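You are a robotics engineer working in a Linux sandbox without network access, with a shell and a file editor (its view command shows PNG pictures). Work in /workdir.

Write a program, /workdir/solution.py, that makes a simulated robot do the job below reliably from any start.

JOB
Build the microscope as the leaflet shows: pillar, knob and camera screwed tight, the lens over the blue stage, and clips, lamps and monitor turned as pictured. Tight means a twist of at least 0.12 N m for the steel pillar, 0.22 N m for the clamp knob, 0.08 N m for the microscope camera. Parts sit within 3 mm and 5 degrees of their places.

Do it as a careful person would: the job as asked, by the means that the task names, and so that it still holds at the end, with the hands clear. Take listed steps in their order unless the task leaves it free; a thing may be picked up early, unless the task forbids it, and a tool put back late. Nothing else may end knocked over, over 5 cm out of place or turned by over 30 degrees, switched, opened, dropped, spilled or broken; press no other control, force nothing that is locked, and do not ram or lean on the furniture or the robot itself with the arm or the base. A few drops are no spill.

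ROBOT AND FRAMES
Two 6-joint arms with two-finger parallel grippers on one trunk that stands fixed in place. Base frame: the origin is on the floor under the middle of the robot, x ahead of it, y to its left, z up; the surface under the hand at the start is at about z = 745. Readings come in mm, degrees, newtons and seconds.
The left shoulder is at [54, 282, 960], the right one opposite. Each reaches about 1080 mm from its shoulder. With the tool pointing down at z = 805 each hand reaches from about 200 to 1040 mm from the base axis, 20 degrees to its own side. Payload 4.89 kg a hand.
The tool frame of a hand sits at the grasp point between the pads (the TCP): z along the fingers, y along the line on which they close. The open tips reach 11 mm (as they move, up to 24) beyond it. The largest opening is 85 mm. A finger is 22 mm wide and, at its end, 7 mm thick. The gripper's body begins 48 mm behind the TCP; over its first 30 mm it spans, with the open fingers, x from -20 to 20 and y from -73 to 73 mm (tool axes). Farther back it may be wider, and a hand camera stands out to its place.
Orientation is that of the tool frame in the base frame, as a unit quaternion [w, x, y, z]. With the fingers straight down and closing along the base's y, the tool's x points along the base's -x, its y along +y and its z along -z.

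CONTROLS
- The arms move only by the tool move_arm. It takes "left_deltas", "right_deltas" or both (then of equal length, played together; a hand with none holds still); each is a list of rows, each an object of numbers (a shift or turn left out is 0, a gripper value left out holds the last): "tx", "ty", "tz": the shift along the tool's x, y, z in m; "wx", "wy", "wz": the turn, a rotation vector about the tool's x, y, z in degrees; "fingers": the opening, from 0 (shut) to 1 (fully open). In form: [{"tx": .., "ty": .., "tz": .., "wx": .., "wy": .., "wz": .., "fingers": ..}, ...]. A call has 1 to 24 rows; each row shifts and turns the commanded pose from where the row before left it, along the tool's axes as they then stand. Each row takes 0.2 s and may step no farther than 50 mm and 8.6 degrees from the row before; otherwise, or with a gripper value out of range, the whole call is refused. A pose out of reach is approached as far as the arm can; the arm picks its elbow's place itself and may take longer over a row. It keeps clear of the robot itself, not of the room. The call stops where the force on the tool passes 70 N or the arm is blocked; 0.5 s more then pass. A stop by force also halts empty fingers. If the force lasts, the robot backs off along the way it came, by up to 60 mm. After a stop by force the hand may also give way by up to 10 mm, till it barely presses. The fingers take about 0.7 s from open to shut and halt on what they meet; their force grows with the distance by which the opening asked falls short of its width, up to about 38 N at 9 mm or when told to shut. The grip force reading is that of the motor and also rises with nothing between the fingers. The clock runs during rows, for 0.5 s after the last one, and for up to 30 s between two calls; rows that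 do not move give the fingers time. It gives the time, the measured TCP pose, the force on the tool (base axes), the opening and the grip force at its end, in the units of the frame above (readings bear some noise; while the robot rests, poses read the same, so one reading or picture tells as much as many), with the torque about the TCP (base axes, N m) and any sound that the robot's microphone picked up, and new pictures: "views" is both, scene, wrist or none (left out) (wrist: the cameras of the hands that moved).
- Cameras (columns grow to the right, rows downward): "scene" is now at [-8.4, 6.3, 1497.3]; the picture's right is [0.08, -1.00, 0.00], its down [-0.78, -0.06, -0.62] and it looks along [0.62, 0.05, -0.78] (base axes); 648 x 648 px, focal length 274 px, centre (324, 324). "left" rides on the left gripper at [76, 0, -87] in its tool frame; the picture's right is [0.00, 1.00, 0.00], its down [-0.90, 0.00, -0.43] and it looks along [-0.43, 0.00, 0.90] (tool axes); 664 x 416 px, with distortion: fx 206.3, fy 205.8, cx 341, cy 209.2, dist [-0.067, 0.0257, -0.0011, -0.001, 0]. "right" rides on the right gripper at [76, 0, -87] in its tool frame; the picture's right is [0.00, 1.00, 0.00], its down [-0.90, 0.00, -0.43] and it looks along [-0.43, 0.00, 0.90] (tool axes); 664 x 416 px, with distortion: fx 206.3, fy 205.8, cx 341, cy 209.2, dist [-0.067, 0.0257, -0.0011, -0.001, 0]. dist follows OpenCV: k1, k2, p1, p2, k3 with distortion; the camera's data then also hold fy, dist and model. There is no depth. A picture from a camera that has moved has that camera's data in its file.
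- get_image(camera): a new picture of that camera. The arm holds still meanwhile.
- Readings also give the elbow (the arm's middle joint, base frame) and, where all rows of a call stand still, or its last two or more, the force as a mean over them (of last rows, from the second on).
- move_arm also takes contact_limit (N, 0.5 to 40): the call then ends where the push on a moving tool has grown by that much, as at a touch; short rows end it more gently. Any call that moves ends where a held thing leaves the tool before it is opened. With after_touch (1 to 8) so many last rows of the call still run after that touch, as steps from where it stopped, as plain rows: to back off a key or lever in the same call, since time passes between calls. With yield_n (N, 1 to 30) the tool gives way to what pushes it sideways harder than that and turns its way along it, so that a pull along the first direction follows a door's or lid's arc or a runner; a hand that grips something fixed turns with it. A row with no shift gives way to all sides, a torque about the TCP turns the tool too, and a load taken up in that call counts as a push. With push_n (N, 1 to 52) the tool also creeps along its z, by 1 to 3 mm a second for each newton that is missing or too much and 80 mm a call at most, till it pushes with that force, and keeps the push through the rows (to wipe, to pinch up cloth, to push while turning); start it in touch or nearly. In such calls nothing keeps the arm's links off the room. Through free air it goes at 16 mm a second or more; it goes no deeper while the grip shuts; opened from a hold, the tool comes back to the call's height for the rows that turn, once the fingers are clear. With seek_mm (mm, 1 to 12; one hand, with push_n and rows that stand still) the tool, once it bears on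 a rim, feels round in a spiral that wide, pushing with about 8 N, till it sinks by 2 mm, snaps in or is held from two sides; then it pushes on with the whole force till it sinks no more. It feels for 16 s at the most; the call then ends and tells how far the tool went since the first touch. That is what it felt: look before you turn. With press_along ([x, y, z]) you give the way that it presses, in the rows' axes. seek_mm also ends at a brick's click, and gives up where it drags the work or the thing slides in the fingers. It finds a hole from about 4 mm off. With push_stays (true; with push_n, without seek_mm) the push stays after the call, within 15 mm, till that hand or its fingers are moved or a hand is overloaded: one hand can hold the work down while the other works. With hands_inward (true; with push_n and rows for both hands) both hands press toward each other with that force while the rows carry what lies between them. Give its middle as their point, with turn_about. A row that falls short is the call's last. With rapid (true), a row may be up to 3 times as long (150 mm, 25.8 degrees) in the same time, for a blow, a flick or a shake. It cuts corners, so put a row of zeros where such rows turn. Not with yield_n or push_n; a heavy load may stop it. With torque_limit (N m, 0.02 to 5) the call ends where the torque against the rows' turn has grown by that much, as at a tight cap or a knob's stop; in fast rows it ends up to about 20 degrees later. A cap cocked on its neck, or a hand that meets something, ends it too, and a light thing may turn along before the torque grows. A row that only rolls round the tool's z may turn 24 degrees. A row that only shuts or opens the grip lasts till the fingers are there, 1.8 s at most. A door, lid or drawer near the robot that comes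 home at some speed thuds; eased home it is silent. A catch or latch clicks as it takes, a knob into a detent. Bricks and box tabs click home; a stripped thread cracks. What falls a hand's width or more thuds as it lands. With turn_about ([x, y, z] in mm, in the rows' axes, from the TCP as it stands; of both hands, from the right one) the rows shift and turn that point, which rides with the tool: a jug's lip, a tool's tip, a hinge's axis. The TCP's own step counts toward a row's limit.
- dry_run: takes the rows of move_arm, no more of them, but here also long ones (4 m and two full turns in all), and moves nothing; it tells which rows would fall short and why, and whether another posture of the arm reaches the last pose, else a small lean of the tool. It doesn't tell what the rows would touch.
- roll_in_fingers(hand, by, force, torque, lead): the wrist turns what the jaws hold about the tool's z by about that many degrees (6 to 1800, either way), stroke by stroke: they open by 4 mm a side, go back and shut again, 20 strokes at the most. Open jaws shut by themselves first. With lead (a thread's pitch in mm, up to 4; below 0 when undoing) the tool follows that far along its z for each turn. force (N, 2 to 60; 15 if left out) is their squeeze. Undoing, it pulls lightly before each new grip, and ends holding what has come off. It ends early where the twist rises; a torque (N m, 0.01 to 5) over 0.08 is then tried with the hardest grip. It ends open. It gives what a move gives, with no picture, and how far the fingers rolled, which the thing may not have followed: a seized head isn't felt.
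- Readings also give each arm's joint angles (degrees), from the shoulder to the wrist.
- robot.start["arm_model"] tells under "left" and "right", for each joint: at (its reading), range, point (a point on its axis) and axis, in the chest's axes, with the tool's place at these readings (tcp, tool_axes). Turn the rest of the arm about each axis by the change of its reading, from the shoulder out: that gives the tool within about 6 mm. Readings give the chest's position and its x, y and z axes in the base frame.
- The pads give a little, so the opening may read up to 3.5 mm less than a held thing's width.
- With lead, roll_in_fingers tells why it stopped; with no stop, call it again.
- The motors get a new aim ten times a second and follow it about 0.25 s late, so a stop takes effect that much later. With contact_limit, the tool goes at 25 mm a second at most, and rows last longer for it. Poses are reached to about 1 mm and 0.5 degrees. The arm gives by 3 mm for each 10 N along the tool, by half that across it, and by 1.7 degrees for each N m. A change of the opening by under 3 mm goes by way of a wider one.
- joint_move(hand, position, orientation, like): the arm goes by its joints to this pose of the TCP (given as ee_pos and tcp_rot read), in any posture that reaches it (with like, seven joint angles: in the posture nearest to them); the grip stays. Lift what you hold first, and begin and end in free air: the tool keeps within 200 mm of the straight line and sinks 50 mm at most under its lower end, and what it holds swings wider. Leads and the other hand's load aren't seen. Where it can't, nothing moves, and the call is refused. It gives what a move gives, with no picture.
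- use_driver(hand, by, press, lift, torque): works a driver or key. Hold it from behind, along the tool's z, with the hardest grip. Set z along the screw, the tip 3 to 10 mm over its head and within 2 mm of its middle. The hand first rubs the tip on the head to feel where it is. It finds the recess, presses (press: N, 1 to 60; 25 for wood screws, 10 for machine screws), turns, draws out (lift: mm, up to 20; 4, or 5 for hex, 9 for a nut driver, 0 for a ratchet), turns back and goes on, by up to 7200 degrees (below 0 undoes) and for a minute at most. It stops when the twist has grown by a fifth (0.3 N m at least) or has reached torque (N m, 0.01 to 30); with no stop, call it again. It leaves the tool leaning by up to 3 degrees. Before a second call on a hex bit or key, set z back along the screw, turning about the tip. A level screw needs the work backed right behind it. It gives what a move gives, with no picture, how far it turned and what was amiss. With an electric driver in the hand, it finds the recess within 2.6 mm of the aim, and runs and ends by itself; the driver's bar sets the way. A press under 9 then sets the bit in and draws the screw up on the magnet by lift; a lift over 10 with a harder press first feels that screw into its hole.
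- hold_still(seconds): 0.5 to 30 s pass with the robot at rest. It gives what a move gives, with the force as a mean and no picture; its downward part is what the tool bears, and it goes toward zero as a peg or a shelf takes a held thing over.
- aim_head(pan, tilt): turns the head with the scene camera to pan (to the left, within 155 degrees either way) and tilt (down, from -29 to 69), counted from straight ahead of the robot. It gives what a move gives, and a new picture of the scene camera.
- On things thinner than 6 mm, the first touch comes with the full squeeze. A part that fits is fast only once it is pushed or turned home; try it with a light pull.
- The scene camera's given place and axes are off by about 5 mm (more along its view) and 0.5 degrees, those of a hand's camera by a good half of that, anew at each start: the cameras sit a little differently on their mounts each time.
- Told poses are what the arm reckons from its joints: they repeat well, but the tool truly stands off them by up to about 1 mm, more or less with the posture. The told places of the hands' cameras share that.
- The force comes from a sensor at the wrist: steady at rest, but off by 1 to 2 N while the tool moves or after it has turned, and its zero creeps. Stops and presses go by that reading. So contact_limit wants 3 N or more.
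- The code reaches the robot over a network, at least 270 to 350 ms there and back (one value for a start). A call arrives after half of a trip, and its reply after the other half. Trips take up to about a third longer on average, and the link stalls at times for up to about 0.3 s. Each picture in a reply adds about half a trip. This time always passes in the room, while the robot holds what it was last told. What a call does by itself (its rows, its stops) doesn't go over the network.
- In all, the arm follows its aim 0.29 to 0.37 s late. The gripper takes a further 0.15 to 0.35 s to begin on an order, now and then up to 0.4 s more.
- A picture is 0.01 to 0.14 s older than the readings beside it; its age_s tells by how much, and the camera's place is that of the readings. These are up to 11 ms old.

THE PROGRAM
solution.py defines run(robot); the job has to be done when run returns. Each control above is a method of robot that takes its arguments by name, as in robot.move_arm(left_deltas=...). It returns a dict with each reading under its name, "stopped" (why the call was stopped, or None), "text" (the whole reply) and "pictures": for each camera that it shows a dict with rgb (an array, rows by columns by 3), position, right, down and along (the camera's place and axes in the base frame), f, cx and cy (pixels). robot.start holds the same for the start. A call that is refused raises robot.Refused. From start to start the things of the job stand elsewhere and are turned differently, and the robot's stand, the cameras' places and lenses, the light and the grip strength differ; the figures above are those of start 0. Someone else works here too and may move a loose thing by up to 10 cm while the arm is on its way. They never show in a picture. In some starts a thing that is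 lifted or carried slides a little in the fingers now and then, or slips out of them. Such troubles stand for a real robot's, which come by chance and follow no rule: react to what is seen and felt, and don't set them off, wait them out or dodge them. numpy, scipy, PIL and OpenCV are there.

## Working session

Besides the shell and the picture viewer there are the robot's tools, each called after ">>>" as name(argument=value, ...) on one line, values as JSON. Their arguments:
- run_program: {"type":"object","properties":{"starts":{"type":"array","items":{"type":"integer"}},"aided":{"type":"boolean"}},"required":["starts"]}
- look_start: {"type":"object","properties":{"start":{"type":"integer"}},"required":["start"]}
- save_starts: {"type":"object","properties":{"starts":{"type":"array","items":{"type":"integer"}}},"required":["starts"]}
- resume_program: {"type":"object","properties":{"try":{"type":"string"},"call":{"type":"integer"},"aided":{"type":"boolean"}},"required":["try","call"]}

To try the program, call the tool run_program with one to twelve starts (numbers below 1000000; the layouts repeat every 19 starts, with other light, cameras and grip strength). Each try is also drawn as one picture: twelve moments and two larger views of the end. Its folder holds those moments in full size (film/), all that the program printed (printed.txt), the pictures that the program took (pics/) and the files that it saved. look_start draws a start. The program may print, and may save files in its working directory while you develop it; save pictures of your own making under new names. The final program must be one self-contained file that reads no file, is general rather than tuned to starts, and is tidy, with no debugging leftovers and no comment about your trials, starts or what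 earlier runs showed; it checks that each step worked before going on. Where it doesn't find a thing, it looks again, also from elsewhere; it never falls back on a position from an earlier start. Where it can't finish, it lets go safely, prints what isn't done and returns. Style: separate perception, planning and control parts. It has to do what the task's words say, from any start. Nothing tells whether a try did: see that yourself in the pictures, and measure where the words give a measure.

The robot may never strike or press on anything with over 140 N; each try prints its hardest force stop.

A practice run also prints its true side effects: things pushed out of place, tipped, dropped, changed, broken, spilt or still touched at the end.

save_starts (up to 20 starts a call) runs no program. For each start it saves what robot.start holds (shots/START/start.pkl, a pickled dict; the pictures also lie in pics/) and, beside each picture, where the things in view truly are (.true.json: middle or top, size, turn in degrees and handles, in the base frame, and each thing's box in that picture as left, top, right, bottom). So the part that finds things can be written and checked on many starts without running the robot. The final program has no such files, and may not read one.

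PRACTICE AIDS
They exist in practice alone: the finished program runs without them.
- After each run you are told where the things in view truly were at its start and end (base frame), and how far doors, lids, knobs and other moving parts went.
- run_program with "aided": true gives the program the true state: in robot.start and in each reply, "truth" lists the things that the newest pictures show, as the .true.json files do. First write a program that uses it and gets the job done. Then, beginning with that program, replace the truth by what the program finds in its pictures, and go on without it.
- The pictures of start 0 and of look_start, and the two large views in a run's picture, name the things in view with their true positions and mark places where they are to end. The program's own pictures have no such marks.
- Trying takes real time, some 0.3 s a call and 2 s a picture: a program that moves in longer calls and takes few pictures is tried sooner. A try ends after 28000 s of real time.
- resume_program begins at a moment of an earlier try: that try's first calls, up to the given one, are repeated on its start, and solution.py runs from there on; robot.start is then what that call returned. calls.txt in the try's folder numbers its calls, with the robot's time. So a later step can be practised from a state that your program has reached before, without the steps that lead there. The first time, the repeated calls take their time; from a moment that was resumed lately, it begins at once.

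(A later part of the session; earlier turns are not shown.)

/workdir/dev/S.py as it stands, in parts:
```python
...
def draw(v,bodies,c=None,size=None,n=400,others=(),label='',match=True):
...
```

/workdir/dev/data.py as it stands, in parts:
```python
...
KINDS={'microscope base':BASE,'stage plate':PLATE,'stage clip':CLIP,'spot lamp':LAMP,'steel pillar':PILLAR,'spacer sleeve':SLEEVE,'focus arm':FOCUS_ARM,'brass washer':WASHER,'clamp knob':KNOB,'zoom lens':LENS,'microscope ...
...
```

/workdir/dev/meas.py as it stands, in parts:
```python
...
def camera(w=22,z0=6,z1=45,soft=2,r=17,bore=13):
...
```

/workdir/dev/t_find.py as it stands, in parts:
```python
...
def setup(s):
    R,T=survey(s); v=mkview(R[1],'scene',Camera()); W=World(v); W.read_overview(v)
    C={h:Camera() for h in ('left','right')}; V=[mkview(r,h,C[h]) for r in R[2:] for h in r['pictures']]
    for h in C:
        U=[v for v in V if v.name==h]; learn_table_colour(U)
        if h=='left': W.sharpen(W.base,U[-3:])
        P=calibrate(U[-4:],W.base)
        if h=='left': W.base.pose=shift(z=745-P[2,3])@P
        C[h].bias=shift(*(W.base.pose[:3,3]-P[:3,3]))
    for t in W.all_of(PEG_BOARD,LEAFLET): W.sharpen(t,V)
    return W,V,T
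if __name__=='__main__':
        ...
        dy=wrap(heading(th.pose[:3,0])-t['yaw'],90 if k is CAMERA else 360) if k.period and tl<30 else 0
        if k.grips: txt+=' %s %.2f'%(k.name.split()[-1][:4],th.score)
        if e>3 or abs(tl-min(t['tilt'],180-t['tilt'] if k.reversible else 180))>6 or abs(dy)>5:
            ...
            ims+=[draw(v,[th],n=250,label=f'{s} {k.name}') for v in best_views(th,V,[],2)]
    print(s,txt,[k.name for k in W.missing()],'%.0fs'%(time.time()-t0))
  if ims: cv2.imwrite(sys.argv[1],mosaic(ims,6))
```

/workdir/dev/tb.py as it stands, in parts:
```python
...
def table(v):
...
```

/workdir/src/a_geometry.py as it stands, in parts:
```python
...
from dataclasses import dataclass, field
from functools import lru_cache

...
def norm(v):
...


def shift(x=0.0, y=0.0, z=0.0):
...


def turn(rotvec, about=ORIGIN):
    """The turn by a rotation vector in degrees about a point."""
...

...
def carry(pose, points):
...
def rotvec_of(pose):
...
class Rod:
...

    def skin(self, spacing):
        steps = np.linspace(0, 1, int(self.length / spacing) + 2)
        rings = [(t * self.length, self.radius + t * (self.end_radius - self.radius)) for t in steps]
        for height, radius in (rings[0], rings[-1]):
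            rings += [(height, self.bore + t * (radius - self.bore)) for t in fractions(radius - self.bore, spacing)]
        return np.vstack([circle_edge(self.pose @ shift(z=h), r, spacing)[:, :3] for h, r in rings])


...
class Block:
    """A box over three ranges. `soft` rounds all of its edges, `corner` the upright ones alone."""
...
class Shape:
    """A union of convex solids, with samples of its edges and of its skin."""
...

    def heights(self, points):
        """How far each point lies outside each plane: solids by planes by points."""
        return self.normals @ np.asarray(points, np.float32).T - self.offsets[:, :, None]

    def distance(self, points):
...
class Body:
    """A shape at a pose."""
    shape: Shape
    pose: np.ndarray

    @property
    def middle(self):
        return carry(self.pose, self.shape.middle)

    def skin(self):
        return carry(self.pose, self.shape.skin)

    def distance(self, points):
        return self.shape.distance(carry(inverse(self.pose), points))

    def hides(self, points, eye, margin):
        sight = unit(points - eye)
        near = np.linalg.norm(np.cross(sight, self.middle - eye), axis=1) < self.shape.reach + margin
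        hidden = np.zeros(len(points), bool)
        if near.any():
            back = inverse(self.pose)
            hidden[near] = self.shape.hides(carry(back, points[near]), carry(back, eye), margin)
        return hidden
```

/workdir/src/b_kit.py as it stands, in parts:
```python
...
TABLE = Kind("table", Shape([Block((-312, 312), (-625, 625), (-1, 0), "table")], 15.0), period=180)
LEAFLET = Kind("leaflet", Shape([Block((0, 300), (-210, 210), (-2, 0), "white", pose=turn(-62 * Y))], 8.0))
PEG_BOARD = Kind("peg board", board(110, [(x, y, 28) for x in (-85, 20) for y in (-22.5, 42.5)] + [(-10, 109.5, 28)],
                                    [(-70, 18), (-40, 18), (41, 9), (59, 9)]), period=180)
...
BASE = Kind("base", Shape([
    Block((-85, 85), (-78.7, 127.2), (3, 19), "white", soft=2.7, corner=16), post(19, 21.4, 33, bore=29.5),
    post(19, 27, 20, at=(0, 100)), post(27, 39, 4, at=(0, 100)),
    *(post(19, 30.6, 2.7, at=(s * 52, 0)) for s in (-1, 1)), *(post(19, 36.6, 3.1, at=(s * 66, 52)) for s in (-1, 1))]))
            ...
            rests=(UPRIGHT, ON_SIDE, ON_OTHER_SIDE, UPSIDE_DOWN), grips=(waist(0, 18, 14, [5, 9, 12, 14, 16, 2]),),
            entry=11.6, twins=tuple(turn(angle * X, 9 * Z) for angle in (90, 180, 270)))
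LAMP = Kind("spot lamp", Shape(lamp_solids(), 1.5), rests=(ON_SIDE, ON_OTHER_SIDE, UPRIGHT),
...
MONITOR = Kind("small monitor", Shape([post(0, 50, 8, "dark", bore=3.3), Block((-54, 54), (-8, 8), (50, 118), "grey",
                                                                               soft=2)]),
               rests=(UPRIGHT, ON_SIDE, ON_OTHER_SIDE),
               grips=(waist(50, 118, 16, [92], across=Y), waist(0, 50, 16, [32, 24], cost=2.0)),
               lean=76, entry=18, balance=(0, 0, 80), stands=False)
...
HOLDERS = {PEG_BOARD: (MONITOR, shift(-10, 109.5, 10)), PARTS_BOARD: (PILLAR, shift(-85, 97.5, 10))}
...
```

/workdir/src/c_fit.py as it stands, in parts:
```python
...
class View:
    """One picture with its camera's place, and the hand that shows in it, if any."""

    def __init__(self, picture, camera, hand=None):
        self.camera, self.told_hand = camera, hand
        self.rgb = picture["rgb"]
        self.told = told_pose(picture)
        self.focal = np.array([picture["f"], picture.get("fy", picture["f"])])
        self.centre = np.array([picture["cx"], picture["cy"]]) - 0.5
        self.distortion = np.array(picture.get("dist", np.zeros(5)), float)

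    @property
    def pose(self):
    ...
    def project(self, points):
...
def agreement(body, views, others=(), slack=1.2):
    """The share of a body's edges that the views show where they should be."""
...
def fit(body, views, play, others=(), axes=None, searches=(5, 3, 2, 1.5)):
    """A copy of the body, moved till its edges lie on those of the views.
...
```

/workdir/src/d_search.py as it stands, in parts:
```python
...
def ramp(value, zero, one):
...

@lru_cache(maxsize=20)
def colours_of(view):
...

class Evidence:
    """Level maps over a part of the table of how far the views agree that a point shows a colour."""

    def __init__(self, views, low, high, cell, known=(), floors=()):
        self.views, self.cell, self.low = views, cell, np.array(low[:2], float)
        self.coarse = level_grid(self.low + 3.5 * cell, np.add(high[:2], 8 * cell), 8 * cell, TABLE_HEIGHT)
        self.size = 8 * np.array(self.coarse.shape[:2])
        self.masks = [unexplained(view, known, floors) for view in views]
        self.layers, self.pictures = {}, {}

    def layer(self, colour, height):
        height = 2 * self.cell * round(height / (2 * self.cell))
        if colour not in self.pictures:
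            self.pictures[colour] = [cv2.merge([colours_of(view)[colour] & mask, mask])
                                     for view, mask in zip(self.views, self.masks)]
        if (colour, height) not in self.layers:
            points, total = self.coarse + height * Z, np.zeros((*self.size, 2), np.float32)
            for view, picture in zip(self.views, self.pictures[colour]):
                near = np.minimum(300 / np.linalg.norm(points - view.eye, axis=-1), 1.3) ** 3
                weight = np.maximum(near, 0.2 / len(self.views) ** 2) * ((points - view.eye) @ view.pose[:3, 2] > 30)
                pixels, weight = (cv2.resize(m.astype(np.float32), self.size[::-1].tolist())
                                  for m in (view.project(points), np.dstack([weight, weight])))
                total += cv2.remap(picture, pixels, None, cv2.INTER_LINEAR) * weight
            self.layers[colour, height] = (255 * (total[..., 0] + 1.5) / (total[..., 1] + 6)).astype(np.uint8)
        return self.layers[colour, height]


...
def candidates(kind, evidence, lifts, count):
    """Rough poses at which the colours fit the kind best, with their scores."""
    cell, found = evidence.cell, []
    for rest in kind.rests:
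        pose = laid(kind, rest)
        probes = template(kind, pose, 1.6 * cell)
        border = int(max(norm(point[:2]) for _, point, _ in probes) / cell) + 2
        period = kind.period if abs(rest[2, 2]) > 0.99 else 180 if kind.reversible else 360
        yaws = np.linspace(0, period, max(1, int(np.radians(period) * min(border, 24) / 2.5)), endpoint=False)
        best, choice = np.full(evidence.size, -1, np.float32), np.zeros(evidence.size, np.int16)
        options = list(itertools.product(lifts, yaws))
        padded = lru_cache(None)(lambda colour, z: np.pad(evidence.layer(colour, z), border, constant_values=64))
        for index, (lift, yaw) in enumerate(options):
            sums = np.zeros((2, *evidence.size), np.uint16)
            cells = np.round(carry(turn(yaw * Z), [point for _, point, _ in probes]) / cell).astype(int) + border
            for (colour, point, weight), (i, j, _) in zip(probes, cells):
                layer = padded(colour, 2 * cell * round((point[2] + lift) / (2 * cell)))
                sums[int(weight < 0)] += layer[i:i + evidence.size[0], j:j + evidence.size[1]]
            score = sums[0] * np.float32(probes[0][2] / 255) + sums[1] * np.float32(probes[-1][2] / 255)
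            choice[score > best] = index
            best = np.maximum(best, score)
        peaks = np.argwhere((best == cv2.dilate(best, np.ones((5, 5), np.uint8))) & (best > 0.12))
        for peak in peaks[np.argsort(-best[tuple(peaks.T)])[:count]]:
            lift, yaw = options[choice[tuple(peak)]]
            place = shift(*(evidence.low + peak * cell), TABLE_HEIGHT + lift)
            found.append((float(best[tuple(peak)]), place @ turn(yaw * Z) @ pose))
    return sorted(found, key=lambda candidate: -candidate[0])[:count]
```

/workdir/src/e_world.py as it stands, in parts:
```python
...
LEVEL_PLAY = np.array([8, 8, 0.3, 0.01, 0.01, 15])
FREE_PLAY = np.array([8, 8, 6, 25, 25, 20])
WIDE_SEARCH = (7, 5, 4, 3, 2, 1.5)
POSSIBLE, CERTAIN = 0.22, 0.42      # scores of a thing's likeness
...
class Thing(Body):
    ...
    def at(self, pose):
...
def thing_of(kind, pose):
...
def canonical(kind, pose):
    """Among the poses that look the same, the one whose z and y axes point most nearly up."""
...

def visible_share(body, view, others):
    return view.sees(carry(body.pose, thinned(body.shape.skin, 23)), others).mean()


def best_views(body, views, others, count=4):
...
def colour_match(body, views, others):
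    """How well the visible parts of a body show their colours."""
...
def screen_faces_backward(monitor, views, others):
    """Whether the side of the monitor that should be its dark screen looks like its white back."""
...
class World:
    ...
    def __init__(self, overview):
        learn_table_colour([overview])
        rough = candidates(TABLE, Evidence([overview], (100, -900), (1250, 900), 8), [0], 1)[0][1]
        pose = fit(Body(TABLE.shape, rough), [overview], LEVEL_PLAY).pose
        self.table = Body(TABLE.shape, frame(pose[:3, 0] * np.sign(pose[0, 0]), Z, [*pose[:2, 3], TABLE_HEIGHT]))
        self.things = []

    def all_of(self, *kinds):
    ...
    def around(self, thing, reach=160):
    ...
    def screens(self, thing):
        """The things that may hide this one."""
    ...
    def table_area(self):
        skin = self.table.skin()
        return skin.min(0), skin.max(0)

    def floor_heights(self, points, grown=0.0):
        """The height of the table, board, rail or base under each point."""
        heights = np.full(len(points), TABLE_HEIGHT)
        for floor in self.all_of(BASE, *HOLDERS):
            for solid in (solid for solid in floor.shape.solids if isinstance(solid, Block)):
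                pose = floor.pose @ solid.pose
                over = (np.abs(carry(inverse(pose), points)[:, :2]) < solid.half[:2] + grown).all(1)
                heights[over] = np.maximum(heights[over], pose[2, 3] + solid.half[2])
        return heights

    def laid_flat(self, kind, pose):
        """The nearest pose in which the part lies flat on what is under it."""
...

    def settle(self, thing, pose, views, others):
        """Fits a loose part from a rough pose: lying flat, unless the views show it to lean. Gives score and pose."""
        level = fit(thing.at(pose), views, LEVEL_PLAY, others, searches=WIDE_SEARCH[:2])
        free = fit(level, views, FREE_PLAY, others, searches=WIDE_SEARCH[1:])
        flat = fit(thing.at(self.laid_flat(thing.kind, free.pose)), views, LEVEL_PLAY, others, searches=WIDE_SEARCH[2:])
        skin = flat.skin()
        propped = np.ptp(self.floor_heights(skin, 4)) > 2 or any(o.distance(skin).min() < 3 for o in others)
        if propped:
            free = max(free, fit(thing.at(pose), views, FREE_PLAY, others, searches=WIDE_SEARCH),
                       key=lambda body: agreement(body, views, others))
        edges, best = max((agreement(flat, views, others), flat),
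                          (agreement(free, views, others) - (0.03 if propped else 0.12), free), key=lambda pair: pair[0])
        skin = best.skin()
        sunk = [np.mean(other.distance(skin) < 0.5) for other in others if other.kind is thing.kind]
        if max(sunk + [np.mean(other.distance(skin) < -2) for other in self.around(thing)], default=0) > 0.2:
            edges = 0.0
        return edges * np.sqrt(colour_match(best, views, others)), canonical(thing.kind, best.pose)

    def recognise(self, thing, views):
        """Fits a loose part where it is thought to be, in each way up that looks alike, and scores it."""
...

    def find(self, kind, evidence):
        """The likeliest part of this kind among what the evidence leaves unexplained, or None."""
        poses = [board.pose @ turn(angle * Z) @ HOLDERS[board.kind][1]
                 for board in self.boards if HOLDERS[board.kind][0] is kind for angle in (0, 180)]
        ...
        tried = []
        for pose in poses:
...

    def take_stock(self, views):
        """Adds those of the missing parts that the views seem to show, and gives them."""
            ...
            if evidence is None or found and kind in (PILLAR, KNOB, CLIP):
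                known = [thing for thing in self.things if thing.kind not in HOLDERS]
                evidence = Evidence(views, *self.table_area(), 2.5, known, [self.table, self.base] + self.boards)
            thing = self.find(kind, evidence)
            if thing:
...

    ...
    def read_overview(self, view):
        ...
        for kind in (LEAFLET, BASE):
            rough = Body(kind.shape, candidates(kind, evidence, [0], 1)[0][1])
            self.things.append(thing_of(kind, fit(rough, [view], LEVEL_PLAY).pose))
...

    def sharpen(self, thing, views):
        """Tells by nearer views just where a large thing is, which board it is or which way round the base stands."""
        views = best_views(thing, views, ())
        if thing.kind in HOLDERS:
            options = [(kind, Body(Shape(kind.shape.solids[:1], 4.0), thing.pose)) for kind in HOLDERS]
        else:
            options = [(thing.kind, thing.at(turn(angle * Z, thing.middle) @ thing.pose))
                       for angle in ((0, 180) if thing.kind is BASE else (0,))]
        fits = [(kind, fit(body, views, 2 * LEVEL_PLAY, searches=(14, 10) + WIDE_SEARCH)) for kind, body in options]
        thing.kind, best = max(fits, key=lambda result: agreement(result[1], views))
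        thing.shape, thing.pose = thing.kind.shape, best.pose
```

View /tmp/c.png

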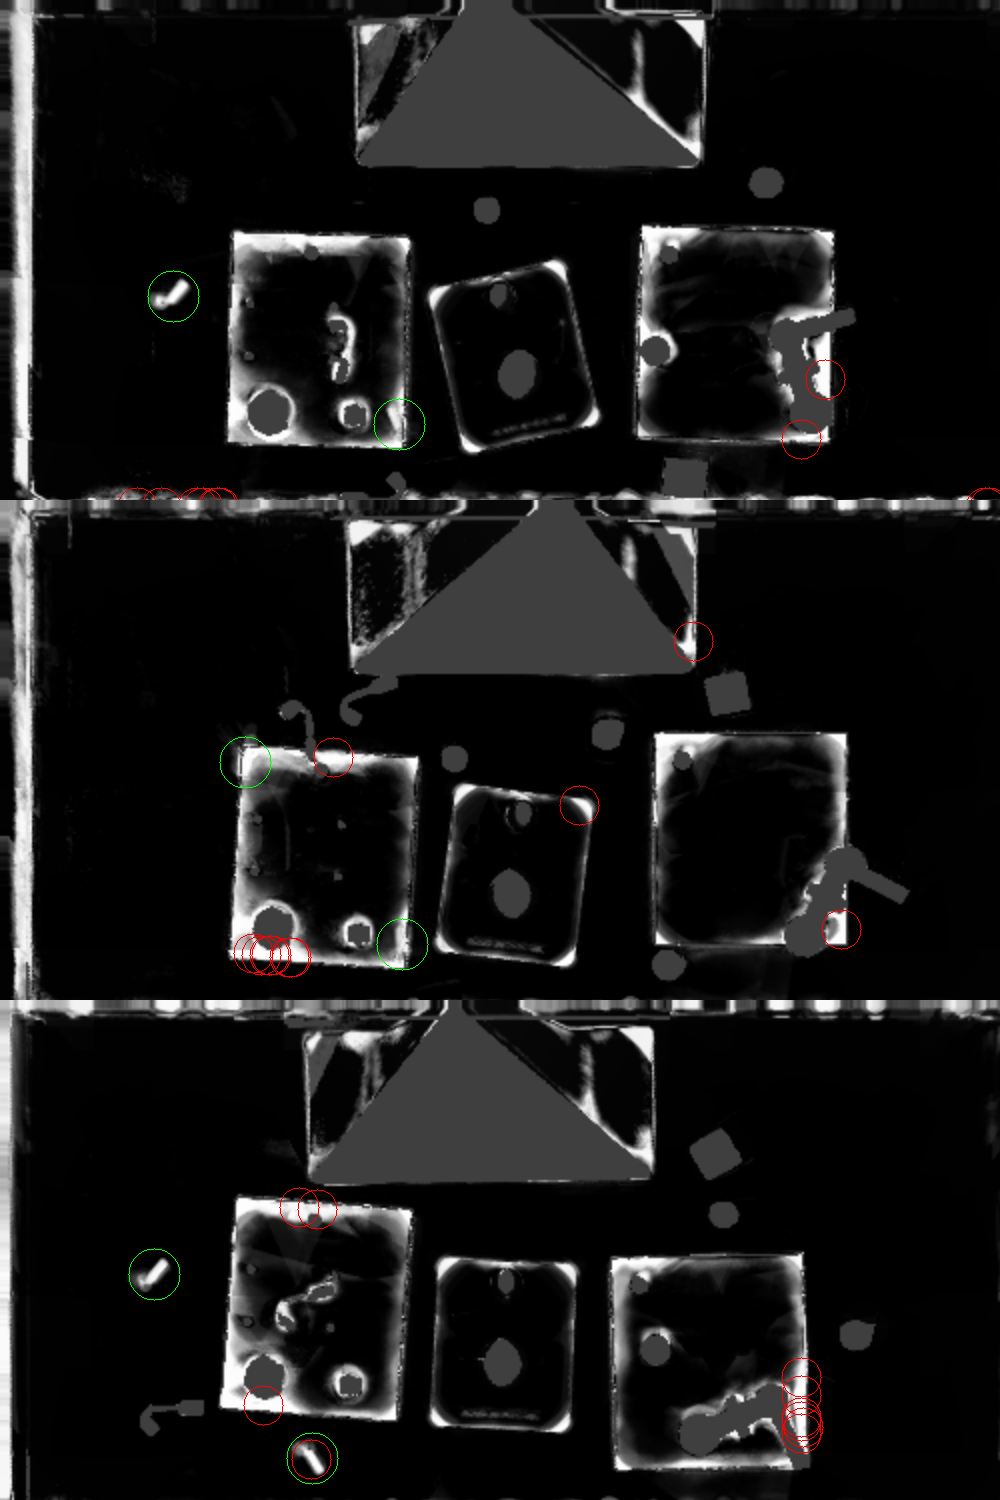

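```bash
cd /workdir && python3 - <<'E'
p='/workdir/src/d_search.py'; s=open(p).read()
a=s.index('@lru_cache(maxsize=20)'); b=s.index('class Evidence')
s=s[:a]+'''def hull_of(view, points):
    points = points[(points - view.eye) @ view.pose[:3, 2] > 5]
    return [cv2.convexHull(view.project(points).round().astype(np.int32))] if len(points) > 2 else []


def blank_out(mask, view, bodies):
    for body in bodies:
        for skin in body.shape.skins:
            cv2.fillPoly(mask, hull_of(view, carry(body.pose, skin)), 0)
    return mask


def floor_labels(view):
    """Numbers each pixel by the floor whose top it looks at; 0 for their sides, the hand and the room beyond."""
    labels = np.full(view.rgb.shape[:2], not view.floors, np.uint8)
    for number, floor in enumerate(view.floors, 1):
        slab = floor.shape.solids[0]
        for level, label in ((-1, 0), (1, number)):
            rim = [view.project(carry(floor.pose, slab.rim(level))).round().astype(np.int32)]
            cv2.polylines(cv2.fillPoly(labels, rim, label), rim, True, 0, 3)
    return blank_out(labels, view, [view.hand] if view.hand else [])


def background(rgb, labels):
    """The median colour round each pixel on its own floor; a chequer of black and white keeps other pixels neutral."""
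    small, result = rgb[::2, ::2], rgb.copy()
    chequer = (np.indices(small.shape[:2]).sum(0) % 2 * 255).astype(np.uint8)[..., None]
    for label in range(1, labels.max() + 1):
        median = cv2.medianBlur(np.where(labels[::2, ::2, None] == label, small, chequer), 25)
        cv2.copyTo(cv2.resize(median, rgb.shape[1::-1]), np.uint8(labels == label), result)
    return result


@lru_cache(maxsize=20)
def colours_of(view):
    """For each named colour, a picture of how well each pixel matches it, from 0 to 255.

    Steel mirrors its surroundings, so it is known only by standing out from the floor.
    """
    smooth, labels = cv2.GaussianBlur(view.rgb, (0, 0), 0.8), floor_labels(view)

    def tones(rgb):
        rgb = (rgb + np.float32(3)) / view.camera.table_colour.astype(np.float32)
        red, green, blue = cv2.split(cv2.log(rgb))
        light = cv2.log(sum(cv2.split(rgb)) / 3)
        return light, blue - red - 0.15 * light, green - (red + blue) / 2

    light, cool, tint = tones(smooth)
    light_around, cool_around, _ = tones(background(smooth, labels))
    plain = ramp(np.abs(tint), 0.2, 0.1)
    black = ramp(light, -0.75, -1.1)
    grey = np.maximum(ramp(cool, -0.8, -0.62) * ramp(cool, -0.12, -0.28), black) * plain
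    striking = np.where(labels, ramp(np.hypot(light - light_around, 2 * (cool - cool_around)), 0.12, 0.35), 0.5)
    maps = dict(table=ramp(np.abs(cool), 0.3, 0.15), wood=ramp(np.abs(cool + 0.9), 0.3, 0.17) * plain * (1 - black),
                grey=grey, white=grey * ramp(light, -0.3, 0.15), dark=grey * ramp(light, 0.45, -0.1),
                steel=striking * plain * ramp(light, -1.3, -0.7) * ramp(cool, -0.05, -0.2),
                red=ramp(tint, -0.1, -0.25), brass=ramp(tint, 0.12, 0.25), blue=ramp(cool, 0.2, 0.38))
    return {name: (255 * match).astype(np.uint8) for name, match in maps.items()}


def unexplained(view, known):
    """A mask of the pixels that should show a bare floor."""
    return cv2.erode(blank_out(np.uint8(255) * (floor_labels(view) > 0), view, known), np.ones((3, 3), np.uint8))


'''+s[b:]
s=s.replace("known=(), floors=()):","known=()):").replace("unexplained(view, known, floors) for","unexplained(view, known) for")
open(p,'w').write(s)
p='/workdir/src/c_fit.py'; s=open(p).read()
s=s.replace('''    """One picture with its camera's place, and the hand that shows in it, if any."""

    def __init__(self, picture, camera, hand=None):
        self.camera, self.told_hand = camera, hand''','''    """One picture with its camera's place, and the hand and the floors that are known to show in it."""

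    def __init__(self, picture, camera, hand=None, floors=()):
        self.camera, self.told_hand, self.floors = camera, hand, floors''')
open(p,'w').write(s)
p='/workdir/src/a_geometry.py'; s=open(p).read()
s=s.replace('''    def skin(self, spacing):
        steps = [np''','''    def rim(self, level):
        """Points in order round the bottom face (level -1) or the top face (level 1)."""
        bearings = np.radians([quarter + step for quarter in range(0, 450, 90) for step in (1, 30, 60, 89)])
        out = np.column_stack([np.cos(bearings), np.sin(bearings), 0 * bearings])
        corners = np.sign(out) * (self.half - self.corner) + self.corner * out + level * self.half * Z
        return carry(self.pose, np.linspace(corners[:16], corners[1:17], 24, axis=1).reshape(-1, 3))

    def skin(self, spacing):
        steps = [np''')
s=s.replace('''    def heights(self, points):''','''    @cached_property
    def slab(self):
        return Shape(self.solids[:1], self.spacing)

    @cached_property
    def fittings(self):
        return Shape(self.solids[1:], self.spacing)

    def heights(self, points):''').replace("from functools import lru_cache","from functools import cached_property, lru_cache")
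open(p,'w').write(s)
p='/workdir/src/b_kit.py'; s=open(p).read()
s=s.replace('''pose=turn(-62 * Y))], 8.0))''','''pose=turn(-62 * Y)),
                                 Block((0, 193), (-210, 210), (0, 3)),
                                 Block((0, 270), (-210, 210), (0, 2), pose=shift(193) @ turn(-101 * Y))], 8.0))''')
open(p,'w').write(s)
p='/workdir/src/e_world.py'; s=open(p).read()
s=s.replace('''                known = [thing for thing in self.things if thing.kind not in HOLDERS]
                evidence = Evidence(views, *self.table_area(), 2.5, known, [self.table, self.base] + self.boards)
''','''                known = [Body(t.shape.fittings, t.pose) if t in self.floors else t for t in self.things]
                evidence = Evidence(views, *self.table_area(), 2.5, known)
''')
s=s.replace('''    @property
    def assembly''','''    @property
    def floors(self):
        return [self.table] + self.all_of(BASE, *HOLDERS)

    @property
    def assembly''').replace("for floor in self.all_of(BASE, *HOLDERS):","for floor in self.floors:")
a=s.index('    def sharpen')
s=s[:a]+'''    def sharpen(self, thing, views):
        """Tells by nearer views just where a large thing is and, of a board, which one it is."""
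        views = best_views(thing, views, ())
        fits = {kind: fit(Body(kind.shape.slab, thing.pose), views, 2 * LEVEL_PLAY, searches=(14, 10) + WIDE_SEARCH)
                for kind in (HOLDERS if thing.kind in HOLDERS else [thing.kind])}
        thing.kind = max(fits, key=lambda kind: agreement(fits[kind], views))
        thing.shape, thing.pose = thing.kind.shape, fits[thing.kind].pose

    def orient_base(self, views):
        """Tells by its pins which way round the base stands."""
        base, play = self.base, np.array([3, 3, 2, 0.01, 0.01, 1])
        self.sharpen(base, views)
        base.pose = max((base.pose, turn(180 * Z, base.middle) @ base.pose),
                        key=lambda pose: agreement(fit(Body(base.shape.fittings, pose), views, play), views))
'''
s=s.replace("rough = Body(kind.shape, candidates(kind, evidence, [0], 1)[0][1])","rough = Body(kind.shape.slab, candidates(kind, evidence, [0], 1)[0][1])")
open(p,'w').write(s)
p='/workdir/dev/t_find.py'; s=open(p).read()
s=s.replace("    for h in C:\n","    for v in V: v.floors=W.floors\n    for h in C:\n").replace("W.sharpen(W.base,U[-3:])","W.orient_base(U[-3:]); W.ori=[round(agreement(fit(Body(BASE.shape.fittings, p), U[-3:], np.array([3, 3, 2, 0.01, 0.01, 1])), U[-3:]),2) for p in (W.base.pose,turn(180*Z,W.base.middle)@W.base.pose)]").replace("print(s,txt,","print(s,np.array(W.ori),txt,")
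s=s.replace("txt+=' %s %.2f'%(k.name.split()[-1][:4],th.score)","txt+=' %s%d'%(k.name.split()[-1][:2],100*th.score)")
open(p,'w').write(s)
E
cat > dev/find_all.sh <<'E'
cd /workdir; export OMP_NUM_THREADS=1 OPENBLAS_NUM_THREADS=1; (python3 dev/t_find.py /tmp/a.png 0 1 2 3 4 5 6 7 8 9 > /tmp/o1 2>&1 &  python3 dev/t_find.py /tmp/b.png 10 11 12 13 14 15 16 17 18 >/tmp/o2 2>&1; wait); cat /tmp/o1 /tmp/o2
E
bash dev/find_all.sh
```

```text
   FAIL 0 spot lamp 22.2 tilt 97/100 dyaw 0 score 0.29
0 [0.36 0.09]  mo52 ar55 ca53 pl64 wa70 le49 sl71 pi51 kn53 la56 la28 cl73 cl59 [] 16s
   FAIL 1 stage clip 194.8 tilt 69/0 dyaw 0 score 0.39
1 [0.32 0.12]  mo53 ar57 ca64 pl73 wa75 le47 sl61 pi59 kn61 la55 la48 cl67 cl38 [] 19s
   FAIL 2 spot lamp 57.2 tilt 0/90 dyaw 92 score 0.30
   FAIL 2 stage clip 296.2 tilt 0/0 dyaw 126 score 0.32
   FAIL 2 stage clip 267.2 tilt 0/0 dyaw -47 score 0.31
2 [0.35 0.14]  mo67 ar53 ca64 pl75 wa73 le49 sl58 pi52 kn46 la29 cl31 cl31 ['spot lamp'] 24s
3 [0.32 0.12]  mo63 ar56 ca66 pl72 wa76 le50 sl68 pi61 kn60 la48 cl73 cl65 ['spot lamp'] 20s
   FAIL 4 stage clip 688.7 tilt 0/0 dyaw -8 score 0.29
   FAIL 4 stage clip 221.9 tilt 0/0 dyaw -7 score 0.27
4 [0.33 0.11]  mo50 ar61 ca59 pl65 wa76 le50 sl63 pi56 kn58 la56 la55 cl29 cl27 [] 27s
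5 [0.33 0.16]  mo63 ar63 ca63 pl71 wa77 le46 sl65 pi60 kn61 la55 la48 cl69 cl59 [] 25s
   FAIL 6 spot lamp 3.1 tilt 102/106 dyaw 0 score 0.36
6 [0.34 0.14]  mo53 ar61 ca59 pl66 wa66 le42 sl59 pi50 kn55 la48 la35 cl73 cl53 [] 26s
7 [0.4  0.13]  mo55 ar62 ca64 pl68 wa74 le50 sl62 pi56 kn55 la53 la63 cl75 cl67 [] 22s
   FAIL 8 clamp knob 3.8 tilt 25/42 dyaw 0 score 0.47
   FAIL 8 stage clip 383.5 tilt 18/90 dyaw -1 score 0.44
8 [0.31 0.11]  mo53 ar59 ca60 pl61 wa75 le47 sl63 pi55 kn46 la54 la53 cl53 cl43 [] 34s
9 [0.26 0.13]  mo50 ar65 ca54 pl61 wa75 le56 sl55 pi58 kn63 la51 la57 cl58 cl58 [] 25s
   FAIL 10 spot lamp 1.1 tilt 90/99 dyaw 0 score 0.42
10 [0.31 0.16]  mo50 ar44 ca46 pl59 wa63 le40 sl55 pi47 kn43 la57 la41 cl52 cl53 [] 31s
11 [0.38 0.14]  mo66 ar58 ca61 pl74 wa75 le41 sl59 pi54 kn51 la53 la58 cl73 cl75 [] 17s
12 [0.29 0.13]  mo62 ar59 ca64 pl72 wa75 le50 sl66 pi61 kn60 la64 la55 cl75 cl67 [] 19s
   FAIL 13 stage clip 742.7 tilt 179/0 dyaw 0 score 0.29
13 [0.33 0.11]  mo58 ar57 ca52 pl64 wa70 le51 sl63 pi51 kn59 la57 la53 cl52 cl28 [] 21s
14 [0.31 0.1 ]  mo57 ar64 ca69 pl72 wa72 le51 sl67 pi55 kn56 la60 la51 cl62 cl71 [] 19s
   FAIL 15 zoom lens 3.1 tilt 0/0 dyaw 0 score 0.42
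15 [0.25 0.12]  mo62 ar49 ca63 pl67 wa67 le41 sl64 pi59 kn57 la57 la53 cl64 cl69 [] 26s
   FAIL 16 small monitor 350.4 tilt 90/0 dyaw 0 score 0.55
   FAIL 16 spot lamp 1.8 tilt 90/105 dyaw 0 score 0.32
   FAIL 16 stage clip 3.2 tilt 0/0 dyaw 1 score 0.56
16 [0.47 0.12]  mo55 ar44 ca49 pl48 wa53 le47 sl48 pi47 kn49 la55 la32 cl56 cl68 [] 27s
   FAIL 17 spot lamp 5.8 tilt 88/100 dyaw 0 score 0.34
17 [0.26 0.15]  mo55 ar57 ca65 pl67 wa72 le43 sl62 pi54 kn63 la57 la33 cl65 cl71 [] 24s
18 [0.28 0.11]  mo54 ar59 ca60 pl64 wa68 le51 sl68 pi54 kn56 la50 la49 cl55 cl55 [] 22s
```

```bash
cd /workdir && cat > /tmp/t1.py <<'E'
import sys; sys.path.insert(0,'/workdir/dev')
from t_find import *
ims=[]; crops=[]
for s,K,col in eval(sys.argv[1]):
    W,V,T=setup(s); W.take_stock(V); W.things=[t for t in W.things if t.kind not in (K,CLIP)]
    known = [Body(t.shape.fittings, t.pose) if t in W.floors else t for t in W.things]
    E = Evidence(V, *W.table_area(), 2.5, known)
    im=cv2.cvtColor(E.layer(col,10),cv2.COLOR_GRAY2BGR); im=cv2.resize(im,None,fx=1.5,fy=1.5)
    C=candidates(K,E,(0,10,19),60)
    for t in T:
        if KINDS.get(t['name']) is K:
            p=(np.array(t['centre'][:2])-E.low)/2.5*1.5; cv2.circle(im,(int(p[1]),int(p[0])),26,(0,255,0),1)
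            L=[(i,round(r,2),round(norm(carry(P,K.shape.middle)-t['centre'])),round(P[2,2]),round(float(W.recognise(thing_of(K,P),V).score),2)) for i,(r,P) in enumerate(C) if norm(carry(P,K.shape.middle)-t['centre'])<25][:6]
            print(s,L,round(C[0][0],2))
            b=thing_of(K,shift(*(np.array(t['centre'])-K.shape.middle)))
            crops+=[draw(v,[b.at(C[L[0][0]][1])] if L else [],c=t['centre'],size=120,n=250,label=str(s)) for v in best_views(b,V,[],1)]
    for r,P in C[:10]:
        p=(carry(P,K.shape.middle)[:2]-E.low)/2.5*1.5; cv2.circle(im,(int(p[1]),int(p[0])),16,(0,0,255),1)
    ims.append(im[:375,:750][::-1,::-1])
cv2.imwrite('/tmp/c.png',np.vstack([mosaic(ims,2),mosaic(crops,6)]))
E
python3 /tmp/t1.py "[(1,CLIP,'steel'),(4,CLIP,'steel'),(13,CLIP,'steel'),(2,LAMP,'dark'),(3,LAMP,'dark'),(0,LAMP,'dark')]"
```

```text
1 [(0, 0.84, 2, -1, 0.67), (1, 0.82, 2, 1, 0.67)] 0.84
1 [] 0.84
4 [(14, 0.73, 2, 1, 0.68), (22, 0.72, 0, -1, 0.68)] 0.78
4 [(24, 0.72, 10, -1, 0.3), (57, 0.68, 10, 1, 0.6)] 0.78
13 [(1, 0.77, 3, -1, 0.53), (4, 0.76, 3, 1, 0.53)] 0.79
13 [] 0.79
2 [(13, 0.64, 1, 0, 0.63), (59, 0.49, 10, 0, 0.19)] 0.69
2 [(47, 0.55, 3, 0, 0.58)] 0.69
3 [] 0.71
3 [(0, 0.71, 2, 0, 0.49)] 0.71
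0 [(0, 0.82, 3, 0, 0.56), (18, 0.41, 9, 0, 0.18), (20, 0.4, 7, 0, 0.22), (59, 0.33, 10, 0, 0.16)] 0.82
0 [(6, 0.53, 24, 1, 0.15), (7, 0.52, 24, 1, 0.14), (9, 0.46, 23, 0, 0.29), (11, 0.44, 5, 0, 0.24), (13, 0.42, 9, 0, 0.26), (14, 0.42, 13, 0, 0.15)] 0.82
```

View /tmp/c.png

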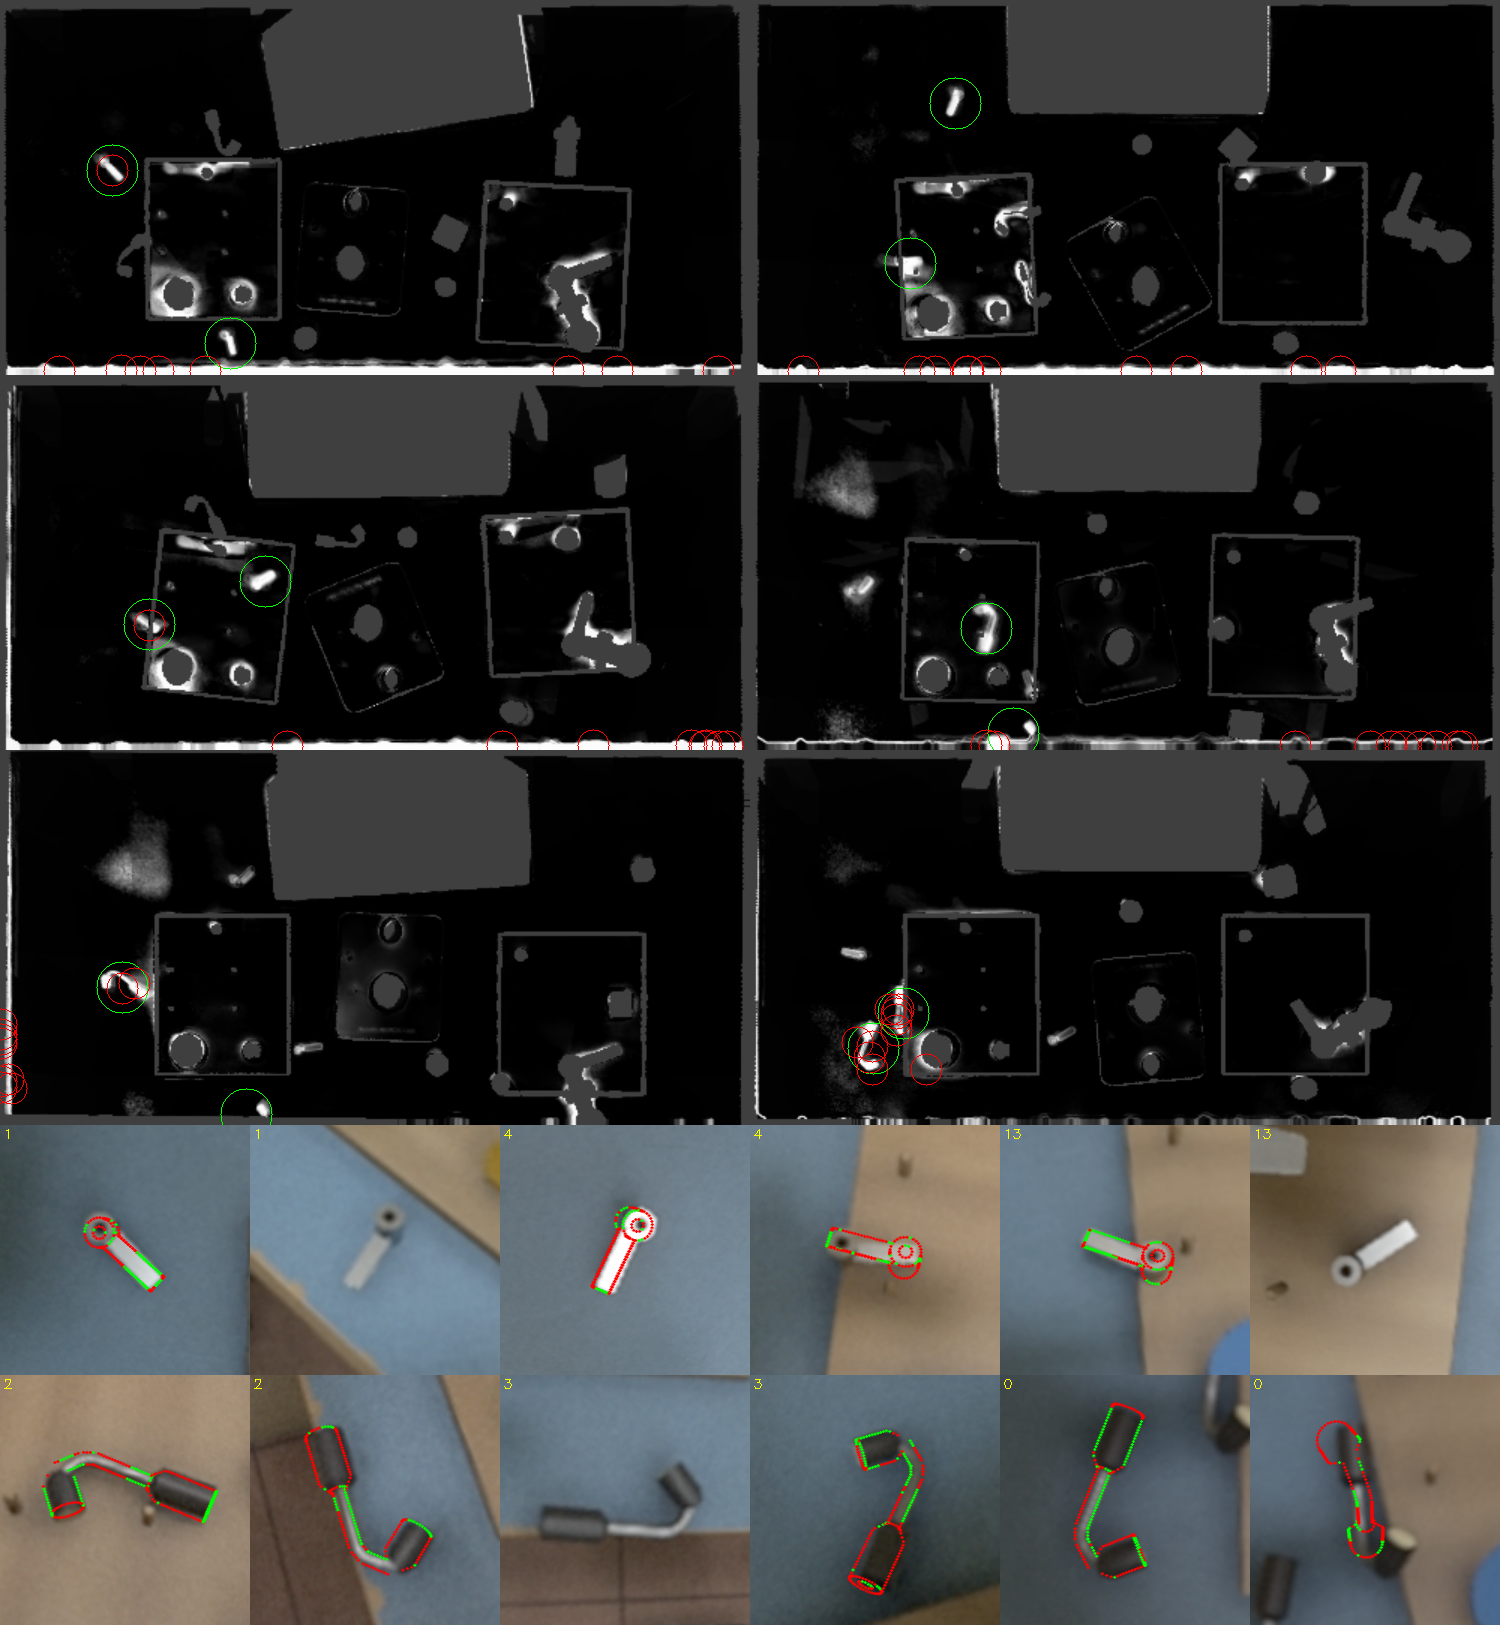

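```bash
cd /workdir && python3 - <<'E'
p='/workdir/src/e_world.py'; s=open(p).read()
a=s.index('    def settle'); b=s.index('    def find')
s=s[:a]+'''    def likeness(self, thing, pose, views, others):
        """How much the views look like this part at this pose; nothing if another thing is already there."""
        body = thing.at(pose)
        skin = body.skin()
        if any(np.mean(other.distance(skin) < (0.5 if other.kind is thing.kind else -2)) > 0.2
               for other in self.around(thing)):
            return 0.0
        return agreement(body, views, others) * np.sqrt(colour_match(body, views, others))

    def may_lean(self, thing, others):
        skin = thing.skin()
        return np.ptp(self.floor_heights(skin, 4)) > 2 or any(other.distance(skin).min() < 3 for other in others)

    def recognise(self, thing, views):
        """Fits a loose part where it is thought to be, and scores it. It lies flat unless the views show it to lean."""
        kind, others = thing.kind, self.screens(thing)
        views = best_views(thing, views, others)

        def fits_from(pose):
            level = fit(thing.at(pose), views, LEVEL_PLAY, others, searches=WIDE_SEARCH[:2])
            free = fit(level, views, FREE_PLAY, others, searches=WIDE_SEARCH[1:])
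            flat = fit(thing.at(self.laid_flat(kind, free.pose)), views, LEVEL_PLAY, others, searches=WIDE_SEARCH[2:])
            doubts = (flat, 0), (free, 0.03 if self.may_lean(flat, others) else 0.12)
            return [(self.likeness(thing, body.pose, views, others) - doubt + 0.02 * (body.pose[2, 2] > 0.7), body.pose)
                    for body, doubt in doubts]

        def improve(starts):
            before = thing.score
            for score, pose in itertools.chain(*[fits_from(start) for start in starts]):
                if score > thing.score:
                    thing.score, thing.pose = score, canonical(kind, pose)
            return thing.score > before + 0.02

        thing.score = 0.0
        improve([thing.pose])
        for _ in range(3):
            starts = [thing.pose @ twin for twin in kind.twins] + self.may_lean(thing, others) * rocked(thing)
            if thing.score < 0.8 * POSSIBLE or not improve(starts):
                break
        if kind is MONITOR and screen_faces_backward(thing, views, others):
            thing.pose = thing.pose @ turn(180 * Z)
        return thing

'''+s[b:]
s=s.replace('''def visible_share(''','''def rocked(body):
    """The body's pose, tipped either way about its two level main axes so that its ends move by a finger's width."""
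    spread = (body.skin() - body.middle) * [1, 1, 0]
    return [turn(sign * axis * min(25, 550 / np.abs(np.cross(axis, spread)).max()), body.middle) @ body.pose
            for axis in np.linalg.eigh(spread.T @ spread)[1].T[1:] for sign in (-1, 1)]


def visible_share(''')
s=s.replace("return skin.min(0), skin.max(0)","return skin.min(0) - 30, skin.max(0) + 10")
s=s.replace("        views = best_views(thing, views, ())\n        fits = {kind","        views = views if thing is self.table else best_views(thing, views, ())\n        fits = {kind")
s=s.replace("self.table = Body(TABLE.shape, frame","self.table = thing_of(TABLE, frame")
open(p,'w').write(s)
p='/workdir/src/b_kit.py'; s=open(p).read()
s=s.replace("twins=tuple(turn(angle * X, 9 * Z) for angle in (90, 180, 270)))","twins=(turn(180 * Z, 14.5 * X), *(turn(angle * X, 9 * Z) for angle in (90, 180, 270))))")
open(p,'w').write(s)
p='/workdir/src/d_search.py'; s=open(p).read()
s=s.replace('''    return sorted(found, key=lambda candidate: -candidate[0])[:count]''','''    found.sort(key=lambda candidate: -candidate[0])
    middles = np.array([carry(pose, kind.shape.middle) for _, pose in found])
    return [found[i] for i in range(len(found))
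            if (np.linalg.norm(middles[:i] - middles[i], axis=1) < kind.shape.reach).sum() < 4][:count]''')
open(p,'w').write(s)
p='/workdir/dev/t_find.py'; s=open(p).read()
s=s.replace("    for t in W.all_of(PEG_BOARD,LEAFLET): W.sharpen(t,V)\n","    p0=W.table.pose[:2,3]\n    for t in W.all_of(PEG_BOARD,LEAFLET)+[W.table]: W.sharpen(t,V)\n    W.ori=[*(W.table.pose[:2,3]-p0).round(),agreement(W.table,V),agreement(Body(LEAFLET.shape.slab,W.things[0].pose),V)]\n")
open(p,'w').write(s)
E
bash dev/find_all.sh
```

```text
Traceback (most recent call last):
  File "/workdir/dev/t_find.py", line 22, in <module>
    t0=time.time(); W,V,T=setup(s); W.take_stock(V); txt=''
                                    ~~~~~~~~~~~~^^^
  File "/workdir/src/e_world.py", line 222, in take_stock
    thing = self.find(kind, evidence)
  File "/workdir/src/e_world.py", line 210, in find
    tried.append(self.recognise(thing_of(kind, pose), evidence.views))
                 ~~~~~~~~~~~~~~^^^^^^^^^^^^^^^^^^^^^^^^^^^^^^^^^^^^^^
  File "/workdir/src/e_world.py", line 195, in recognise
    starts = [thing.pose @ twin for twin in kind.twins] + self.may_lean(thing, others) * rocked(thing)
                                                          ~~~~~~~~~~~~~~~~~~~~~~~~~~~~~^~~~~~~~~~~~~~~
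TypeError: can't multiply sequence by non-int of type 'numpy.bool'
Traceback (most recent call last):
  File "/workdir/dev/t_find.py", line 22, in <module>
    t0=time.time(); W,V,T=setup(s); W.take_stock(V); txt=''
                                    ~~~~~~~~~~~~^^^
  File "/workdir/src/e_world.py", line 222, in take_stock
    thing = self.find(kind, evidence)
  File "/workdir/src/e_world.py", line 210, in find
    tried.append(self.recognise(thing_of(kind, pose), evidence.views))
                 ~~~~~~~~~~~~~~^^^^^^^^^^^^^^^^^^^^^^^^^^^^^^^^^^^^^^
  File "/workdir/src/e_world.py", line 195, in recognise
    starts = [thing.pose @ twin for twin in kind.twins] + self.may_lean(thing, others) * rocked(thing)
                                                          ~~~~~~~~~~~~~~~~~~~~~~~~~~~~~^~~~~~~~~~~~~~~
TypeError: can't multiply sequence by non-int of type 'numpy.bool'
```

```bash
cd /workdir && sed -i 's/ + self.may_lean(thing, others) \* rocked(thing)/ + (rocked(thing) if self.may_lean(thing, others) else [])/' src/e_world.py && bash dev/find_all.sh
```

```text
   FAIL 0 spot lamp 24.6 tilt 100/100 dyaw 0 score 0.33
0 [ 2.   -9.    0.49  0.73]  mo53 ar57 ca49 pl66 wa72 le52 sl70 pi53 kn51 la56 la32 cl72 cl60 [] 27s
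1 [8.   5.   0.46 0.73]  mo55 ar59 ca64 pl75 wa77 le46 sl60 pi61 kn62 la55 la52 cl66 cl70 [] 42s
2 [  9.   -12.     0.5    0.53]  mo69 ar55 ca66 pl77 wa75 le51 sl61 pi54 kn48 la62 la58 cl67 cl63 [] 38s
3 [ -5.   -19.     0.46   0.74]  mo65 ar58 ca68 pl73 wa78 le52 sl70 pi63 kn62 la49 la55 cl75 cl67 [] 28s
4 [ 5.   -8.    0.45  0.59]  mo52 ar63 ca60 pl67 wa78 le52 sl62 pi58 kn61 la57 la55 cl69 cl61 [] 31s
5 [ 2.   -5.    0.55  0.56]  mo65 ar65 ca65 pl73 wa79 le48 sl67 pi62 kn63 la55 la49 cl71 cl61 [] 38s
6 [-1.    9.    0.25  0.4 ]  mo55 ar63 ca61 pl68 wa68 le44 sl62 pi52 kn54 la48 la40 cl74 cl55 [] 52s
7 [-4.   -5.    0.32  0.64]  mo57 ar64 ca65 pl70 wa76 le49 sl55 pi58 kn54 la51 la63 cl75 cl69 [] 33s
   FAIL 8 clamp knob 3.1 tilt 29/42 dyaw 0 score 0.49
   FAIL 8 stage clip 384.0 tilt 33/90 dyaw 0 score 0.48
8 [-3.    5.    0.59  0.64]  mo55 ar60 ca62 pl63 wa77 le49 sl65 pi57 kn49 la53 la53 cl55 cl47 [] 37s
9 [-1.   16.    0.38  0.66]  mo52 ar67 ca51 pl64 wa77 le56 sl54 pi60 kn65 la52 la57 cl59 cl58 [] 30s
10 [-2.   -3.    0.33  0.71]  mo53 ar45 ca45 pl61 wa66 le42 sl53 pi49 kn43 la57 la47 cl53 cl54 [] 43s
11 [  0.   -15.     0.47   0.81]  mo68 ar60 ca63 pl76 wa78 le41 sl55 pi56 kn52 la53 la58 cl77 cl76 [] 29s
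12 [-6.   10.    0.23  0.81]  mo64 ar61 ca66 pl74 wa77 le52 sl66 pi63 kn59 la60 la57 cl74 cl68 [] 25s
13 [  5.   -11.     0.49   0.72]  mo60 ar59 ca50 pl67 wa72 le53 sl64 pi53 kn61 la56 la53 cl54 cl63 [] 31s
14 [-5.    4.    0.35  0.82]  mo59 ar66 ca70 pl74 wa74 le52 sl69 pi57 kn58 la60 la52 cl63 cl72 [] 24s
   FAIL 15 zoom lens 3.1 tilt 0/0 dyaw 0 score 0.43
15 [-3.   -6.    0.35  0.72]  mo64 ar51 ca65 pl70 wa69 le43 sl63 pi61 kn58 la57 la53 cl66 cl71 [] 49s
   FAIL 16 small monitor 350.5 tilt 89/0 dyaw 0 score 0.55
   FAIL 16 stage clip 3.8 tilt 2/0 dyaw 0 score 0.49
16 [  3.   -15.     0.33   0.58]  mo55 ar46 ca47 pl51 wa54 le47 sl44 pi47 kn48 la55 la41 cl67 cl49 [] 40s
17 [ 3.   -3.    0.42  0.82]  mo57 ar59 ca66 pl70 wa74 le45 sl65 pi56 kn65 la57 la49 cl68 cl73 [] 33s
18 [ -5.   -12.     0.4    0.81]  mo56 ar61 ca62 pl67 wa70 le52 sl70 pi56 kn57 la52 la50 cl59 cl57 [] 27s
```

```bash
cd /workdir && cat > /tmp/t1.py <<'E'
import sys; sys.path.insert(0,'/workdir/dev')
from t_find import *
ims=[]
for s in (16,15):
    W,V,T=setup(s)
    for h in ('left','right'):
        U=[v for v in V if v.name==h]; c=U[0].camera
        print(s,h,c.offset[:3,3],rotvec_of(c.offset),c.bias[:3,3],[round(agreement(W.base,[v]),2) for v in U[-4:]], W.base.middle-[t for t in T if 'base' in t['name']][0]['centre'])
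        ims+=[draw(v,[W.base],n=375,label=f'{s} {h}') for v in U[-3:-1]]
cv2.imwrite('/tmp/c.png',np.vstack([mosaic(ims,4),cv2.imread('/tmp/a.png'),cv2.imread('/tmp/b.png')]))
E
python3 /tmp/t1.py | sed 's/np.float64//g'
```

```text
16 left [-0.87 -0.3  -0.33] [ 0.13  0.09 -0.41] [0.   0.   0.17] [(0.49), (0.68), (0.67), (0.66)] [-0.29 -0.69  1.99]
16 right [-0.03 -0.51  0.58] [ 0.03 -0.46  0.31] [-0.1  -0.72  0.53] [(0.58), (0.64), (0.69), (0.66)] [-0.29 -0.69  1.99]
15 left [ 0.42 -2.87 -3.13] [0.37 0.23 0.39] [0.  0.  2.6] [(0.52), (0.67), (0.63), (0.67)] [-1.34  0.56  2.  ]
15 right [ 1.45 -1.79 -0.36] [ 0.03 -0.24  0.37] [-0.59  0.83 -0.11] [(0.57), (0.68), (0.65), (0.65)] [-1.34  0.56  2.  ]
```

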